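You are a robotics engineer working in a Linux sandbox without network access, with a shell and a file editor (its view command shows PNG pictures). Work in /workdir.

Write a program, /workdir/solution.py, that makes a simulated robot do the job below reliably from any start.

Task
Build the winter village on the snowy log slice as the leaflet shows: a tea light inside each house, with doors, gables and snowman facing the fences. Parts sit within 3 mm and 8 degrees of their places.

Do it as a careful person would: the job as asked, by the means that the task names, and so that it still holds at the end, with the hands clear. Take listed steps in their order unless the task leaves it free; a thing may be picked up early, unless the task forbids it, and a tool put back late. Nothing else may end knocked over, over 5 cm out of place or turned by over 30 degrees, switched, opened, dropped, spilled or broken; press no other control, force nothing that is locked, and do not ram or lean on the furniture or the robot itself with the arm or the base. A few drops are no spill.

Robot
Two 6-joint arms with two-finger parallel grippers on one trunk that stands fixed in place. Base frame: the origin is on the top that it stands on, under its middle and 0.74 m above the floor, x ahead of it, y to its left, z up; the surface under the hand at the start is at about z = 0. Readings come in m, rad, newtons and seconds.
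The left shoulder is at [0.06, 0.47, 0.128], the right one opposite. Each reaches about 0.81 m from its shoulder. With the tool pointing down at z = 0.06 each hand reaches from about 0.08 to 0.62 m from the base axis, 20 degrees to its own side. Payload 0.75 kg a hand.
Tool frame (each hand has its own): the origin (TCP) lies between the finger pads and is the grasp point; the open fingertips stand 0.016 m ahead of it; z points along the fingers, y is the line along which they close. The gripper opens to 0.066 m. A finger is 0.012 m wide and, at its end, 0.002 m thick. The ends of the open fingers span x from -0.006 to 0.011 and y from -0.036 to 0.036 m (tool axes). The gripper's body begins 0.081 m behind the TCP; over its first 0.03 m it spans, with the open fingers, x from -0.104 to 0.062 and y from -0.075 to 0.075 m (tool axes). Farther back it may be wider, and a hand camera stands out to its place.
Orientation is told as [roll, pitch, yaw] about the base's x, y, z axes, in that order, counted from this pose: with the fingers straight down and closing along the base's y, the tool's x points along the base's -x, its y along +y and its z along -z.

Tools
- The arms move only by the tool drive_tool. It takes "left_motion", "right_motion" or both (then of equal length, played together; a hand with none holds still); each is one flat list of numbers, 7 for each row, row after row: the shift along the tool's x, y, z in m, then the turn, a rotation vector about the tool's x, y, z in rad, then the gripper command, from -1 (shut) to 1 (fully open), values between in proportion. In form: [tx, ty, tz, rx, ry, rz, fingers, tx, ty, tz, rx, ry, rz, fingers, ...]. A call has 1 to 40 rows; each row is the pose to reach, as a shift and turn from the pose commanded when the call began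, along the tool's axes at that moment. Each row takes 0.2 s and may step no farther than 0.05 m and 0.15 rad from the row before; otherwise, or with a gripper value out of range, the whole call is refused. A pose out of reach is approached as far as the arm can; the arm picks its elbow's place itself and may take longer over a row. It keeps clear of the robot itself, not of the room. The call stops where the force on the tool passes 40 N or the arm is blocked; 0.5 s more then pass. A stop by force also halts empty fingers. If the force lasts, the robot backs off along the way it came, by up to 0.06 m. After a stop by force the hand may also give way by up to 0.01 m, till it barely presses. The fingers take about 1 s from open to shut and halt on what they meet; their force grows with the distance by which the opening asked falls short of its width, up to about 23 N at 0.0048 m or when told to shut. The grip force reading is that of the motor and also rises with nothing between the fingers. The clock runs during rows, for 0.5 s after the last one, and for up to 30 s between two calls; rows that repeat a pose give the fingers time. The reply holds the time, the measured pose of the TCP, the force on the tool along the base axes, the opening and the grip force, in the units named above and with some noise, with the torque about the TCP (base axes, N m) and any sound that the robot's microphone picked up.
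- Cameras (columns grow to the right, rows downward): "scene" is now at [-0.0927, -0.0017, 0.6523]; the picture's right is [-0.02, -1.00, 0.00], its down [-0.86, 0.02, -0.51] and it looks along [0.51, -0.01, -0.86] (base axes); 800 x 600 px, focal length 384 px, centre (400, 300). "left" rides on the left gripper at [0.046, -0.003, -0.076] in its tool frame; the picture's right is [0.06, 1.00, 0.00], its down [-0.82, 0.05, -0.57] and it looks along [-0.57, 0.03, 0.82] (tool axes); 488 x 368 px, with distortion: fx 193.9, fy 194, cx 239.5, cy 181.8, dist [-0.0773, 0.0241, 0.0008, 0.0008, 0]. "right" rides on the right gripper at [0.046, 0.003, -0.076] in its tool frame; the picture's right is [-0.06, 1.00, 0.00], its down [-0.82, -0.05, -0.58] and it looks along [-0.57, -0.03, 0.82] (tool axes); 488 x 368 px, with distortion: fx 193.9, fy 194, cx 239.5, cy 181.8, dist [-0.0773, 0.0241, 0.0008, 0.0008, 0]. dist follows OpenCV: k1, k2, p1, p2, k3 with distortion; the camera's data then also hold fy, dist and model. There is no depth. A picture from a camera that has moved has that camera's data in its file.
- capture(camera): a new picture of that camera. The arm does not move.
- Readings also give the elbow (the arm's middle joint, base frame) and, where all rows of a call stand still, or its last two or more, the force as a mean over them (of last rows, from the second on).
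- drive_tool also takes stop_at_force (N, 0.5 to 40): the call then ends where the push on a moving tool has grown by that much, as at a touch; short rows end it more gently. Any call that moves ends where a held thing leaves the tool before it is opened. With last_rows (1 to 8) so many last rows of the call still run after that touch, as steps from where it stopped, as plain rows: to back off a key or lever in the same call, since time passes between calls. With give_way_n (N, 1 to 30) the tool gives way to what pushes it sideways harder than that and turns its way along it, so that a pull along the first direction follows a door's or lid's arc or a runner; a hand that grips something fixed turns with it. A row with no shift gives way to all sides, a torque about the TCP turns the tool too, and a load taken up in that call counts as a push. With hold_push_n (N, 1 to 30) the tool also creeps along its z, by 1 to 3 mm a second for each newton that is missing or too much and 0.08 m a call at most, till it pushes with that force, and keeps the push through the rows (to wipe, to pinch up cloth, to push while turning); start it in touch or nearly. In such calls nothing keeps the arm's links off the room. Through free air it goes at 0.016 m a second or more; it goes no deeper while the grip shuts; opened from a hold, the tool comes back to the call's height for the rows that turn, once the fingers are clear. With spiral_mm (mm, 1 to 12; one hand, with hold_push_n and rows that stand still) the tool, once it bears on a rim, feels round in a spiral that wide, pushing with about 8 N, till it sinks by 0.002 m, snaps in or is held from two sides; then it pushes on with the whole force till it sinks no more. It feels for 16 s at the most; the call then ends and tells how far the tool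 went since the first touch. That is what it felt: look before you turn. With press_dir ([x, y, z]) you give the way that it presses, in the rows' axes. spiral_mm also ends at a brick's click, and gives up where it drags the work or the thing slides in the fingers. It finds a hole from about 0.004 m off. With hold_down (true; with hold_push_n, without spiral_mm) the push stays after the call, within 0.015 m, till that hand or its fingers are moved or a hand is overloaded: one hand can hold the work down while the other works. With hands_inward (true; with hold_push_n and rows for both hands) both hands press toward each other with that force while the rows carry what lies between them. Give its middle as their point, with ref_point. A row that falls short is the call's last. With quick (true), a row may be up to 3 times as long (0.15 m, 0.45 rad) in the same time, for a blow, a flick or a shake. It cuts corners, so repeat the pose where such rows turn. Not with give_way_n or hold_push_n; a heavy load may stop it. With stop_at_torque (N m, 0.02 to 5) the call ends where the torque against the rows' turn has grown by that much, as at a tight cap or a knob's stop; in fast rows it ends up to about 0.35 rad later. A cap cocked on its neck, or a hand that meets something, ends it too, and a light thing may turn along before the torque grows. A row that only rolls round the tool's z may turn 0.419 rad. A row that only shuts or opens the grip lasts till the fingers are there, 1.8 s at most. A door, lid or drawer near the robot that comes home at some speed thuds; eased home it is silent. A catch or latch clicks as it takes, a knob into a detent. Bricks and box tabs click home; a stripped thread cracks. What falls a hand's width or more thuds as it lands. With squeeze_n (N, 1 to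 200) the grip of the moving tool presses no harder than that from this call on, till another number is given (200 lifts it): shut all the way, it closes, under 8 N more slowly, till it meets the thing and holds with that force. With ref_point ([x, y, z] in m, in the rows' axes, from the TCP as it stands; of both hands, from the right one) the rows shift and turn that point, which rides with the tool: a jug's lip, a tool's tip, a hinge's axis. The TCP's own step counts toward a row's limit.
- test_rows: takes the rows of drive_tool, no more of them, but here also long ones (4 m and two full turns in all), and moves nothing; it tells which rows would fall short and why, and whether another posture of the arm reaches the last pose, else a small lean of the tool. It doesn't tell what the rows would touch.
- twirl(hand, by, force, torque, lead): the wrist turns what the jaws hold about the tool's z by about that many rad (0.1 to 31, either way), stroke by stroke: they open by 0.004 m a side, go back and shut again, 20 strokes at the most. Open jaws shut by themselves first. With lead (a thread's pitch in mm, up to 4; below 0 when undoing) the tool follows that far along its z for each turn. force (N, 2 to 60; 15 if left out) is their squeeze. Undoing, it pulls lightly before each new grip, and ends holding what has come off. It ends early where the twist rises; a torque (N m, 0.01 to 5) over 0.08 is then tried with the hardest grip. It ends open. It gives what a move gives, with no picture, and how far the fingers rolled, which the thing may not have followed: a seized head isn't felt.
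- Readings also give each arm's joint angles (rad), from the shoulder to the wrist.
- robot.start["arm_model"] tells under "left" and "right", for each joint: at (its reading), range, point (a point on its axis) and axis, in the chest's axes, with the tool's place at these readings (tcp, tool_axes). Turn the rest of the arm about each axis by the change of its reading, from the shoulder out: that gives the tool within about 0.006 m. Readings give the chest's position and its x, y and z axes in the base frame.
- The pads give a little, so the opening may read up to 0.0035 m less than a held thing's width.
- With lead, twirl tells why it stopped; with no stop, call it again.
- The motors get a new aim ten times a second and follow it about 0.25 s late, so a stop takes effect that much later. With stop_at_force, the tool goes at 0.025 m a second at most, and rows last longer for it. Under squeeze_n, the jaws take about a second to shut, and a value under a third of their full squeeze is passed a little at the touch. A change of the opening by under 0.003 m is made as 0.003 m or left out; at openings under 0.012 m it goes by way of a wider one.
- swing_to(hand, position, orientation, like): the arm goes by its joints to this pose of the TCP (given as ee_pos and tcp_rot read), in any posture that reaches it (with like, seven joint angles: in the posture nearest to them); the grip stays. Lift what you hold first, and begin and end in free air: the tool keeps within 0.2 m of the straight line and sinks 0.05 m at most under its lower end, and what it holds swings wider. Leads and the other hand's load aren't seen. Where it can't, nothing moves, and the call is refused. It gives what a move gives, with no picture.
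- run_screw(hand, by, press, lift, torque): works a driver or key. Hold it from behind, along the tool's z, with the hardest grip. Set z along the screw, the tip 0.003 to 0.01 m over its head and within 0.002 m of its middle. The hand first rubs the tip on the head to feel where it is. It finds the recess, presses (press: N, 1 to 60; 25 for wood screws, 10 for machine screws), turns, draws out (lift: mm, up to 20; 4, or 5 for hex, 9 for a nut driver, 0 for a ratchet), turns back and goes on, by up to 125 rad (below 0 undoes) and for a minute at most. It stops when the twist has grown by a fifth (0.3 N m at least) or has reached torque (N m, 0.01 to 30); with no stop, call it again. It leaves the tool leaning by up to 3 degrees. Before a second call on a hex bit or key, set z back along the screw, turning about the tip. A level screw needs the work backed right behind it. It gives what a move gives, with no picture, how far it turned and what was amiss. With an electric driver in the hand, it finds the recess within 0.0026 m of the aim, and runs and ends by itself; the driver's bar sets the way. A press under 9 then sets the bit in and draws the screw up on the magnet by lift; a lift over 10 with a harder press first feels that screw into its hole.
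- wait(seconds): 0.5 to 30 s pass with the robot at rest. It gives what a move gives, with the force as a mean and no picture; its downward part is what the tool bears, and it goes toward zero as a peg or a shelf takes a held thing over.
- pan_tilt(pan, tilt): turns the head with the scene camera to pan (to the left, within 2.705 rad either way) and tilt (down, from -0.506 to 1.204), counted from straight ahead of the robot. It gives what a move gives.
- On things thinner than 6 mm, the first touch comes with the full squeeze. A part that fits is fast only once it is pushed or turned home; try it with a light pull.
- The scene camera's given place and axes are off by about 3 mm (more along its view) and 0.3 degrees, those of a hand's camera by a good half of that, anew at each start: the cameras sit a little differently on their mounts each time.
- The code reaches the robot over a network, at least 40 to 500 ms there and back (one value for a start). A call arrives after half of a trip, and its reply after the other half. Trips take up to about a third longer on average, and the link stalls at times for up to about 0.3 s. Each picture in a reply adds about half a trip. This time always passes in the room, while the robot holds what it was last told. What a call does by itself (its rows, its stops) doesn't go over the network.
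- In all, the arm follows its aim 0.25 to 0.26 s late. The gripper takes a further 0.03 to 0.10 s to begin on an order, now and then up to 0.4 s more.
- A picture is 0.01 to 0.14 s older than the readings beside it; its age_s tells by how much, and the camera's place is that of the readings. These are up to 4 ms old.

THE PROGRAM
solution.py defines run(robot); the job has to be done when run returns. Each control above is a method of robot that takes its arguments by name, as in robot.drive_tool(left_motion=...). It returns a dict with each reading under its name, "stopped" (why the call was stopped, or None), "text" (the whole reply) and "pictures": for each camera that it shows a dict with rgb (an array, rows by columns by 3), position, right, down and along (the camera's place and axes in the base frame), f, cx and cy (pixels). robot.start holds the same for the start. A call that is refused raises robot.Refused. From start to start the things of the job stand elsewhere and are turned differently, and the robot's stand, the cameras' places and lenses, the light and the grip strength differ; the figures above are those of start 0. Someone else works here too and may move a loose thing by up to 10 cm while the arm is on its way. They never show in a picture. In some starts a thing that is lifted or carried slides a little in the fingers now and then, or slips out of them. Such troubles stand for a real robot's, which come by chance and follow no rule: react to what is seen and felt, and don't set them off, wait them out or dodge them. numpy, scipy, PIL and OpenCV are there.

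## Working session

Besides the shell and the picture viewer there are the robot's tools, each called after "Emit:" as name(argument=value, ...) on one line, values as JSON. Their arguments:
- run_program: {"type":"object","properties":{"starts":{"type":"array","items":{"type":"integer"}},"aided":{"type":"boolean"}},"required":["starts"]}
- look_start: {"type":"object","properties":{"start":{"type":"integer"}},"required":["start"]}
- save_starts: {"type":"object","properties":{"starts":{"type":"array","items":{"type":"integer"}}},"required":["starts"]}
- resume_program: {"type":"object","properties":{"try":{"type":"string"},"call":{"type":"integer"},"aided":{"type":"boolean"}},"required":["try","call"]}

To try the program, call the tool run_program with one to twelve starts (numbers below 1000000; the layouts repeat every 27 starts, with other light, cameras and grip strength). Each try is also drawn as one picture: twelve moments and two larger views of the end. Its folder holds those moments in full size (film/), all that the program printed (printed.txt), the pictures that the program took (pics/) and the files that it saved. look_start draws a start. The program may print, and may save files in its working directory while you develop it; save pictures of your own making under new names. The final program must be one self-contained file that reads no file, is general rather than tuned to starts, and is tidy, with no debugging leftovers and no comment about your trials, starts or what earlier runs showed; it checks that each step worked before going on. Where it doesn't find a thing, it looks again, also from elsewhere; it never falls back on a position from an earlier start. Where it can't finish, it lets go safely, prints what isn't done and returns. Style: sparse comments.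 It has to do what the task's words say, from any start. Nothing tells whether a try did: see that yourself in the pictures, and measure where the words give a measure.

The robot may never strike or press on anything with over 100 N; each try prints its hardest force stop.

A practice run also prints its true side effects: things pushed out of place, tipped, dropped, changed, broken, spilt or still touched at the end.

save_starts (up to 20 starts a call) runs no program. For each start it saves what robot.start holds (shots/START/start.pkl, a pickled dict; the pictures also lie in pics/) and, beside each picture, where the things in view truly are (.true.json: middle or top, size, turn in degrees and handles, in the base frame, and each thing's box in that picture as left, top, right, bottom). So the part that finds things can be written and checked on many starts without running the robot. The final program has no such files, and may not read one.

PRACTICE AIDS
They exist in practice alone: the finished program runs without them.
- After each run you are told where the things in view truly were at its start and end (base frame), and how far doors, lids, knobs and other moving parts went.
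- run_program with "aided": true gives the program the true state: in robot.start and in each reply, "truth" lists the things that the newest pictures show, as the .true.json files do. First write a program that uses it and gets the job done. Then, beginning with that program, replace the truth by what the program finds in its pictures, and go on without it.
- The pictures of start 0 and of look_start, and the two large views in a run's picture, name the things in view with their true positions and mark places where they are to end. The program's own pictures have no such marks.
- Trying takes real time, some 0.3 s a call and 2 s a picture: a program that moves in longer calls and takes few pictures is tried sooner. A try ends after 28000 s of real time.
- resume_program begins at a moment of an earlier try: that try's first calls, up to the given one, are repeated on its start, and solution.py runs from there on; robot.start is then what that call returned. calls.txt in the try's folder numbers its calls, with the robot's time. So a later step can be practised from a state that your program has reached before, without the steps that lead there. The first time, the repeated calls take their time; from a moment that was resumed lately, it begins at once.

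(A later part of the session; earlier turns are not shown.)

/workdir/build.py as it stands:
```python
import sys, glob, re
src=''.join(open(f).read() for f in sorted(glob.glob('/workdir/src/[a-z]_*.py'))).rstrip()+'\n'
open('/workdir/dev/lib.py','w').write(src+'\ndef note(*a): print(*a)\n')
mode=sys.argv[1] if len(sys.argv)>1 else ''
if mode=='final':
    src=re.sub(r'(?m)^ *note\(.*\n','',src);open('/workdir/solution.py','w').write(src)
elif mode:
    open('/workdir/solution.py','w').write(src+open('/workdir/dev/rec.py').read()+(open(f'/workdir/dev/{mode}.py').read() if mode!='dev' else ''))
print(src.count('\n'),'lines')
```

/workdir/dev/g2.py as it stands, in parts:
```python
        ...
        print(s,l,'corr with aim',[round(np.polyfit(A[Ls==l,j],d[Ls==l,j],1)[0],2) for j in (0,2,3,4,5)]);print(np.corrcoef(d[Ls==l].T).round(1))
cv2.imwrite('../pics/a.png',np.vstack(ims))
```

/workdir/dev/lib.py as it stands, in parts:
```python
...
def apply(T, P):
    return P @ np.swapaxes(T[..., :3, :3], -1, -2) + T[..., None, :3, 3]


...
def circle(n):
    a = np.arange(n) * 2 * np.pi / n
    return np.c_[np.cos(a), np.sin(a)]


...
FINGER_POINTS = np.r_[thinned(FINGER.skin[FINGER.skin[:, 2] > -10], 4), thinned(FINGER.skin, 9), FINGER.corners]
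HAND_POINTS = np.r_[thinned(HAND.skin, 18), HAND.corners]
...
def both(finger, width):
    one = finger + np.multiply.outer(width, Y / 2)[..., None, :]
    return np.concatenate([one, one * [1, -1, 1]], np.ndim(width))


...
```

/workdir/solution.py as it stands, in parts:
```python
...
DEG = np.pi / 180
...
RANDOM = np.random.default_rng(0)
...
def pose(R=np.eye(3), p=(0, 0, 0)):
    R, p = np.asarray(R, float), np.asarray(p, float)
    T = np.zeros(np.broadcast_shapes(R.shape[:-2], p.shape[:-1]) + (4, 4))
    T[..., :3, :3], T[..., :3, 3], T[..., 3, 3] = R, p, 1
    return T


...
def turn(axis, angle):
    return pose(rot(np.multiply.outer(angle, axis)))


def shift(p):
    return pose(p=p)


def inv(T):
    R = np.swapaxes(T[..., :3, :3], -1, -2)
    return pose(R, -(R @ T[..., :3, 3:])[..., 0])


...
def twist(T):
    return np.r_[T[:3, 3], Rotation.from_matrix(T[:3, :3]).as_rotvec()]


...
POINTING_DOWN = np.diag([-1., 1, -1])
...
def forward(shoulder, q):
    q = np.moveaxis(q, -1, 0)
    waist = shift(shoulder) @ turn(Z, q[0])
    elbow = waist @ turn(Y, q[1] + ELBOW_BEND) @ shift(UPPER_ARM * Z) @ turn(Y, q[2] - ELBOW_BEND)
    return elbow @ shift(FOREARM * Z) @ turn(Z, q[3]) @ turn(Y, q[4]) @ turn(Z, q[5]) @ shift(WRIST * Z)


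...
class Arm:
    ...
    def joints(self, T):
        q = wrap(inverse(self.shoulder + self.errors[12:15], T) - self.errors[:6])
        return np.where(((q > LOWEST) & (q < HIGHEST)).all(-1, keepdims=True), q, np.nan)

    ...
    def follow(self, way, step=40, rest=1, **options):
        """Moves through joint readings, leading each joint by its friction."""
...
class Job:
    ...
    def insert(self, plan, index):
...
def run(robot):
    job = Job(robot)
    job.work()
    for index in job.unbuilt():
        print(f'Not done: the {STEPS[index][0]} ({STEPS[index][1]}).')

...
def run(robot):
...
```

View /workdir/pics/a.png

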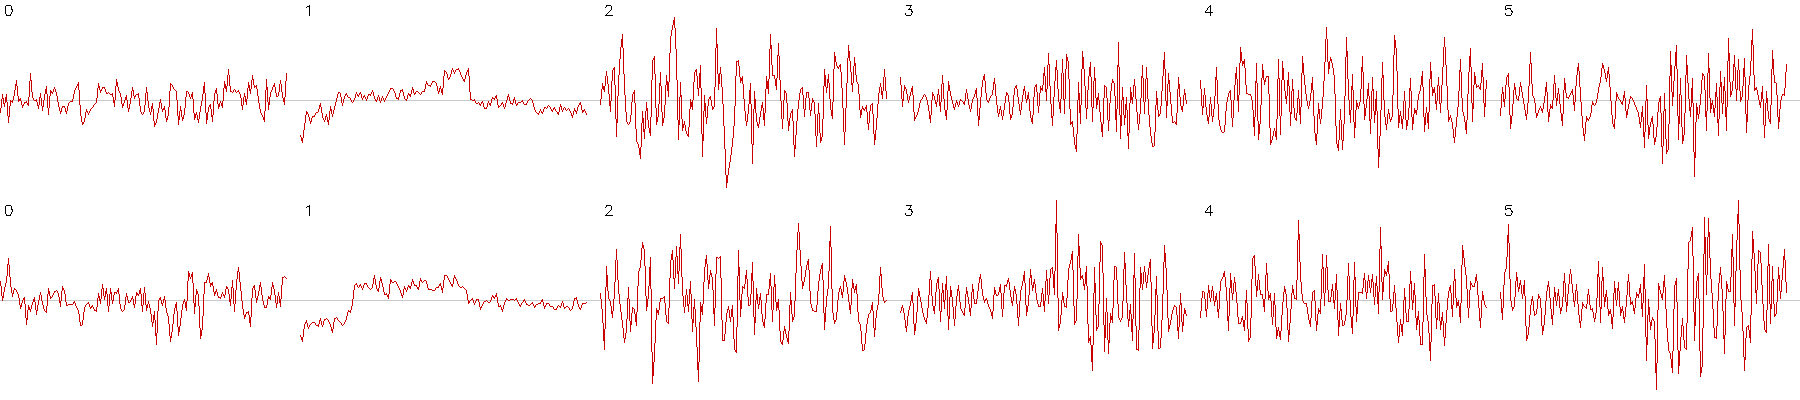

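```bash
cd /workdir; cat > dev/x5.py <<'E'
_LIMIT=900
def _main(robot):
    import pickle
    out=[];arm=Arm(robot,'left');arm.opening=50
    arm.follow([arm.joints(shift([230,330,200])@turn(Z,-40*DEG)@pose(POINTING_DOWN))]);t=_time.time()
    for n in range(3000):
        r,az,z=RANDOM.uniform(115,200),RANDOM.uniform(-85,10)*DEG,RANDOM.uniform(18,45)
        T=shift([60+r*np.cos(az),470+r*np.sin(az),z])@turn(Z,RANDOM.uniform(-3.14,3.14))@turn(Y,RANDOM.uniform(-45,45)*DEG)@pose(POINTING_DOWN)
        q=arm.joints(T)
        if not np.isfinite(q).all(): continue
        C=forward(arm.shoulder,arm.aim)
        rows=[np.r_[twist(inv(C)@P)*[.001,.001,.001,1,1,1],2*50/66-1] for P in (T,)]
        try: rep=robot.test_rows(left_motion=np.ravel(rows).tolist())
        except robot.Refused as e: rep={'text':'REF '+str(e)}
        out.append((T,q,rep['text']))
        if len(out)<4: print(rep)
        if len(out)>=500 or _time.time()-t>300: break
    pickle.dump(out,open('out.pkl','wb'))
E
python build.py x5; cat > dev/dry.py <<'E'
import sys,os,pickle
os.makedirs('/tmp/dry',exist_ok=True);os.chdir('/tmp/dry');sys.path.insert(0,'/workdir')
import solution
class R:
    class Refused(Exception): pass
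    start=pickle.load(open('/workdir/runs/015_start1/rec.pkl','rb'))[2]
    def __getattr__(s,n): return lambda **k: {**s.start,'pictures':s.start['pictures'] if n=='capture' else {},'text':''}
solution.run(R())
E
timeout 100 python dev/dry.py | cut -c1-300
```

```text
1617 lines
{'stopped': None, 'text': '', 'time_s': 0.0, 'left_ee_pos': [0.3138, 0.2776, 0.2879], 'left_tcp_rot': [0.007, 0.007, 0.0], 'left_wrist_force': [0.4, 0.3, -0.7], 'left_torque': [0.0, -0.02, 0.02], 'left_grip_width': 0.066, 'left_grip_force': 0.1, 'left_joint angles': [0.649, -0.113, 0.0, 1.501, -0.00
END calls 502 wall 0 in calls 0
```

Emit:
run_program(starts=[3])

```text
start 3: the program ran to its end; ended at 132 s after 501 calls; force stops 0; side effects: none; picture: runs/016_start3/film.png
truly, at the start (base frame, m): snowy log slice middle [0.33, 0.0, 0.027], turned -90.0 degrees; battery tea light middle [0.199, 0.419, 0.018], turned 119.0 degrees; red cottage middle [0.458, 0.354, 0.035], turned -24.0 degrees; red gabled roof middle [0.451, -0.353, 0.032], turned -91.0 degrees; battery tea light middle [0.14, 0.275, 0.018], turned 149.0 degrees; white chapel middle [0.42, 0.272, 0.035], turned -170.0 degrees; white gabled roof middle [0.42, -0.265, 0.032], turned -100.0 degrees; battery tea light middle [0.127, 0.173, 0.018], turned -149.0 degrees; blue cottage middle [0.286, 0.344, 0.035], turned 105.0 degrees; blue gabled roof middle [0.348, -0.331, 0.032], turned 88.0 degrees; clock tower middle [0.446, 0.182, 0.058], turned 168.0 degrees; tower spire middle [0.449, -0.192, 0.041], turned -86.0 degrees; green village fir middle [0.278, 0.27, 0.055], turned -67.0 degrees; green village fir middle [0.348, 0.2, 0.055], turned -105.0 degrees; teal village fir middle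 [0.32, -0.27, 0.043], turned -90.0 degrees; picket fence middle [0.21, -0.255, 0.029], turned -90.0 degrees
truly, at the end (base frame, m): snowy log slice middle [0.33, 0.0, 0.027], turned -90.0 degrees; battery tea light middle [0.199, 0.419, 0.018], turned 119.0 degrees; red cottage middle [0.458, 0.354, 0.035], turned -24.0 degrees; red gabled roof middle [0.451, -0.353, 0.032], turned -91.0 degrees; battery tea light middle [0.14, 0.275, 0.018], turned 149.0 degrees; white chapel middle [0.42, 0.272, 0.035], turned -170.0 degrees; white gabled roof middle [0.42, -0.265, 0.032], turned -100.0 degrees; battery tea light middle [0.127, 0.173, 0.018], turned -149.0 degrees; blue cottage middle [0.286, 0.344, 0.035], turned 105.0 degrees; blue gabled roof middle [0.348, -0.331, 0.032], turned 88.0 degrees; clock tower middle [0.446, 0.182, 0.058], turned 168.0 degrees; tower spire middle [0.449, -0.192, 0.041], turned -86.0 degrees; green village fir middle [0.278, 0.27, 0.055], turned -67.0 degrees; green village fir middle [0.348, 0.2, 0.055], turned -105.0 degrees; teal village fir middle [0.32, -0.27, 0.043], turned -90.0 degrees; picket fence middle [0.21, -0.255, 0.029], turned -90.0 degrees
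{'stopped': None, 'text': 'every row is in reach', 'every row is in reach': '', 'pictures': {}}
END calls 502 wall 130 in calls 129
```

```bash
cd /workdir/dev; cat > g3.py <<'E'
from dv import *
import re
O=pickle.load(open('../runs/016_start3/out.pkl','rb'))
print(Counter(re.sub(r'[-\d.]+','#',t) for T,q,t in O).most_common(6))
T=np.array([o[0] for o in O]);q=np.array([o[1] for o in O]);bad=np.array(['body' in o[2] for o in O]);good=np.array(['every row is in' in o[2] for o in O])
F=apply(T,both(FINGER_POINTS,66));H=apply(T,HAND_POINTS)
im=np.full((600,1500,3),255,np.uint8)
for i in range(len(T)):
    c=(0,0,255) if bad[i] else (0,160,0) if good[i] else (255,0,0)
    for k,P in enumerate((F[i],H[i])):
        d=P-[60,470,0];r=np.hypot(d[:,0],d[:,1]);j=r.argmin()
        if k==0: rf=r[j];cv2.circle(im,(int(d[j,0]*2.5)+20,int(-d[j,1]*2.5)+100),3,c,-1)
        else: cv2.circle(im,(int(rf*2.5)+500,600-int(r[j]*2.5)),3,c,-1)
    p=T[i,:3,3]-[60,470,0];cv2.circle(im,(int(p[0]*2.3)+1020,int(-p[1]*2.3)+100),3,c,-1)
for r in (50,100,150): cv2.line(im,(500+int(r*2.5),0),(500+int(r*2.5),600),(200,200,200));cv2.line(im,(500,600-int(r*2.5)),(1000,600-int(r*2.5)),(200,200,200));cv2.circle(im,(20,100),int(r*2.5),(200,200,200));cv2.circle(im,(1020,100),int(r*2.3),(200,200,200))
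cv2.imwrite('../pics/a.png',im)
E
python g3.py
```

```text
[('every row is in reach', 212), ("left hand would fall short: row # (row #: the arm would meet the robot's body; short by # m and # rad; no clear posture reaches the last pose from here; it does with the tool turned by [#, #, #] rad about the base axes)", 155), ("left hand would fall short: row # (row #: the arm would meet the robot's body; short by # m and # rad; no clear posture reaches the last pose from here)", 120), ('left hand would fall short: row # (row #: joint # at its end (# is at the shoulder); short by # m and # rad; another posture of the arm reaches the last pose)', 12), ('left hand would fall short: row # (row #: joint # at its end (# is at the shoulder); short by # m and # rad; no clear posture reaches the last pose from here; it does with the tool turned by [#, #, #] rad about the base axes)', 1)]
```

View /workdir/pics/a.png

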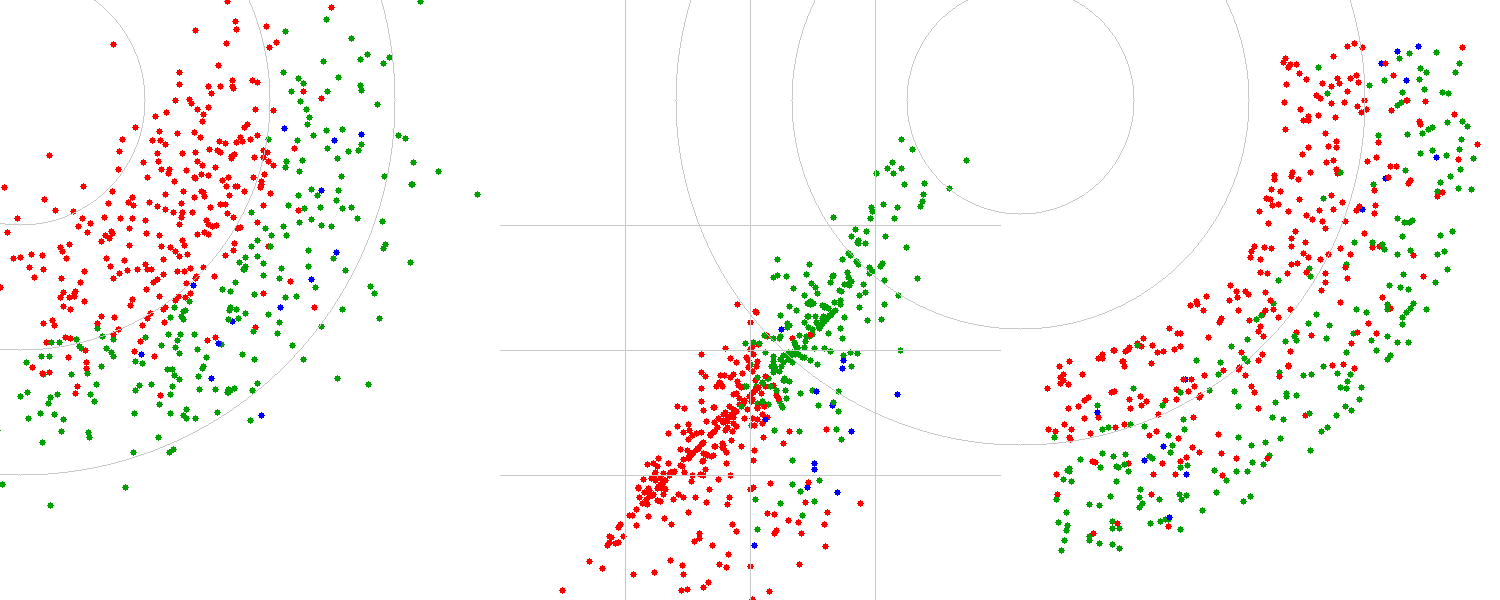

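```bash
cd /workdir/dev; cat >> g3.py <<'E'
P=np.concatenate([F,H],1)-[60,470,0];r=np.hypot(P[...,0],P[...,1])
for R in (100,106,110,114,120):
    print(R,[(h,int((ok:=~(((r<R)&(P[...,2]<h))|(r<60)).any(1))[good].sum()),int(ok[bad].sum())) for h in (80,100,130,160,200)])
print(q[~bad&~good].round(2))
E
python g3.py | tail -18; cd ..; ls shots | head -40; ls pics | head -50; ls runs/012_start1/ov | tail -12
```

```text
100 [(80, 200, 42), (100, 186, 28), (130, 151, 13), (160, 142, 10), (200, 138, 9)]
106 [(80, 197, 14), (100, 173, 3), (130, 133, 2), (160, 123, 2), (200, 118, 2)]
110 [(80, 182, 4), (100, 153, 1), (130, 121, 0), (160, 109, 0), (200, 106, 0)]
114 [(80, 163, 2), (100, 140, 0), (130, 100, 0), (160, 89, 0), (200, 86, 0)]
120 [(80, 135, 0), (100, 111, 0), (130, 77, 0), (160, 67, 0), (200, 64, 0)]
[[ 0.05 -0.38  2.68  0.    0.84 -2.8 ]
 [-1.04 -0.55  2.74  0.01  0.94  2.84]
 [-0.43 -0.13  2.52  0.11  1.1  -2.94]
 [-1.22 -0.34  2.66 -0.02  0.87  2.82]
 [-0.06 -0.07  2.44  0.13  1.26 -2.94]
 [-1.21 -0.21  2.56 -0.02  0.86  2.93]
 [-0.37 -0.08  2.47  0.14  1.17 -2.91]
 [-1.18 -0.39  2.7   0.    0.83  2.84]
 [-1.18 -0.47  2.7   0.04  0.8   2.89]
 [ 0.16 -0.45  2.68 -0.03  0.88 -2.46]
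 [-1.05  0.1   2.42 -0.2   1.34  2.97]
 [ 0.06 -0.3   2.56  0.08  1.   -2.67]
 [-0.14 -0.28  2.64  0.01  0.81 -2.82]]
0
1
10
11
12
13
14
15
16
17
18
19
2
20
21
22
23
24
25
26
27
28
29
3
30
4
5
6
7
8
9
a.jpg
a.png
ov.jpg
0635_look.jpg
0679_look.jpg
0682_look.jpg
0688_hold.jpg
0690_hold.jpg
0693_hold.jpg
0699_hold.jpg
0703_PLACED.jpg
0705_look.jpg
0708_look.jpg
0751_look.jpg
0754_look.jpg
```

```bash
cd /workdir; python - <<'E'
import cv2,glob,numpy as np
F=[f'runs/012_start1/ov/{n}_look.jpg' for n in ('0635','0708')]+sorted(glob.glob('runs/012_start1/ov/062[89]*')+glob.glob('runs/012_start1/ov/063[0-3]*'))[:2]
print(F)
cv2.imwrite('pics/a.jpg',np.hstack([cv2.resize(cv2.imread(f),None,fx=1.7,fy=1.7,interpolation=cv2.INTER_CUBIC) for f in F]))
E
ls -la runs/007_start1 runs/008_start1; cat dev/t11.py | head -30; cat dev/viz.py
```

```text
['runs/012_start1/ov/0635_look.jpg', 'runs/012_start1/ov/0708_look.jpg', 'runs/012_start1/ov/0629_look.jpg', 'runs/012_start1/ov/0631_look.jpg']
runs/007_start1:
total 1288
drwxr-xr-x  2 agent agent    4096 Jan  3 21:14 .
drwxr-xr-x 31 agent agent    4096 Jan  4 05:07 ..
-rw-r--r--  1 agent agent    6921 Jan  1  1970 calls.txt
-rw-r--r--  1 agent agent 1292928 Jan  1  1970 film.png
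-rw-r--r--  1 agent agent      15 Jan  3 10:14 log.txt
-rw-r--r--  1 agent agent       0 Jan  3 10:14 printed.txt
-rw-r--r--  1 agent agent    1939 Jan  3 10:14 solution.py

runs/008_start1:
total 30860
drwxr-xr-x  2 agent agent     4096 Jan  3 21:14 .
drwxr-xr-x 31 agent agent     4096 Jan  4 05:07 ..
-rw-r--r--  1 agent agent     5238 Jan  1  1970 calls.txt
-rw-r--r--  1 agent agent 30277394 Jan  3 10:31 data.pkl
-rw-r--r--  1 agent agent  1296628 Jan  1  1970 film.png
-rw-r--r--  1 agent agent      783 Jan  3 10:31 log.txt
-rw-r--r--  1 agent agent        0 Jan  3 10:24 printed.txt
-rw-r--r--  1 agent agent     2579 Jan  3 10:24 solution.py
from dv import *
out=pickle.load(open('/tmp/cal.pkl','rb'));K=list(out)
def torque(sh,q):
    T=forward(sh,q);r=np.c_[np.cos(q[:,0]),np.sin(q[:,0]),0*q[:,0]]
    tz=T[:,:3,2];t3=(tz*r).sum(1);t2=np.sin(q[:,1]+q[:,2]);t1=np.sin(q[:,1]+ELBOW_BEND)
    F=turn(Z,q[:,0])@turn(Y,q[:,1]+q[:,2]);ax3=F[:,:3,2];ax4=(F@turn(Z,q[:,3]))[:,:3,1];m=np.cross(tz,-Z)
    return np.c_[0*t1,t1+.6*t2+.15*t3,t2+.25*t3,(m*ax3).sum(1),(m*ax4).sum(1),0*t1]
def fit(k,extra,prior):
    sh,mount,S=out[k];q,aim,T,seen=(np.array(a) for a in zip(*S))
    W=np.array([np.linalg.inv(np.linalg.cholesky(np.linalg.inv(s/4+np.diag(spread(99,99,99,30,30,30)**-2))+np.diag(spread(.7,.7,.7,.2,.2,.2)**2))) for s in seen])
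    sp=np.r_[CALIBRATION_SPREAD,prior]
    def raw(e):
        off=inv(T)@forward(sh+e[12:15],q+e[:6]+extra(e[15:],sh,q,aim))@mount@from_twist(e[6:12]);return np.c_[off[:,:3,3],Rotation.from_matrix(off[:,:3,:3]).as_rotvec()]
    f=lambda e:np.r_[(W@raw(e)[...,None]).ravel(),e/sp]
    r=least_squares(f,np.zeros(len(sp)),x_scale=sp,loss='soft_l1',f_scale=1.5);return r.cost,r.x,raw(r.x)
for name,extra,prior in [('none',lambda e,sh,q,a:0,[]),('flex',lambda e,sh,q,a:torque(sh,q)*e,[.02]*6),('lag',lambda e,sh,q,a:(q-a)*e,[.5]*6),('gain',lambda e,sh,q,a:(q-q.mean(0))*e,[.02]*6),('sign',lambda e,sh,q,a:np.tanh(torque(sh,q)*20)*e,[.01]*6)]:
    R=[fit(k,extra,prior) for k in K];print(name,np.array([r[0] for r in R]).round(),sum(r[0] for r in R))
    if prior: E=np.array([r[1][15:] for r in R])*1000;print('   mean',E.mean(0),'sd',E.std(0))
    res=np.array([r[2] for r in R])*[1,1,1,1/DEG,1/DEG,1/DEG];print('   rms',np.sqrt((res**2).mean((0,1))))
    if not prior: print(res[0::2].mean(0),'\n',res[1::2].mean(0))
import numpy as np, cv2, pickle, glob, json
def camT(p):
    T=np.eye(4);R=np.array([p['right'],p['down'],p['along']]).T
    u,_,v=np.linalg.svd(R);T[:3,:3]=u@v;T[:3,3]=p['position'];return T
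def proj(p,T,P):
    X=(np.asarray(P,float)-T[:3,3])@T[:3,:3];x=X[...,0]/X[...,2];y=X[...,1]/X[...,2]
    if 'dist' in p:
        k1,k2,p1,p2,k3=p['dist'];r=x*x+y*y;s=1+r*(k1+r*(k2+r*k3))
        x,y=x*s+2*p1*x*y+p2*(r+2*x*x),y*s+p1*(r+2*y*y)+2*p2*x*y
    return np.stack([x*p['f']+p['cx'],y*p.get('fy',p['f'])+p['cy']],-1)
def ortho(p,T,z,x0,x1,y0,y1,res):
    xs=np.arange(x1,x0,-res);ys=np.arange(y1,y0,-res)
    P=np.stack([*np.meshgrid(xs,ys,indexing='ij'),np.full((len(xs),len(ys)),z)],-1)
    uv=proj(p,T,P).astype(np.float32)
    return cv2.remap(p['rgb'],uv[...,0],uv[...,1],cv2.INTER_CUBIC)
def save(n,im): cv2.imwrite(n,np.ascontiguousarray(im[...,::-1]))
def grid(ims,n):
    H=max(i.shape[0] for i in ims);W=max(i.shape[1] for i in ims)
    ims=[cv2.copyMakeBorder(i,0,H-i.shape[0],0,W-i.shape[1],cv2.BORDER_CONSTANT) for i in ims]
    ims=ims+[np.zeros_like(ims[0])]*(-len(ims)%n)
    return np.vstack([np.hstack(ims[i:i+n]) for i in range(0,len(ims),n)])
def lab(im,t):
    im=np.ascontiguousarray(im);cv2.putText(im,str(t),(3,14),0,.5,(255,255,0),1);return im
def lastrun(): return sorted(glob.glob('/workdir/runs/*/'))[-1]
def start(s): return pickle.load(open(f'/workdir/shots/{s}/start.pkl','rb'))
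def truth(s):
    seen={}
    for c in ['scene','left','right']:
        for t in json.load(open(f'/workdir/shots/{s}/pics/000_{c}.true.json'))['things']: seen[(t['name'],tuple(t['centre']))]=t
    return list(seen.values())
```

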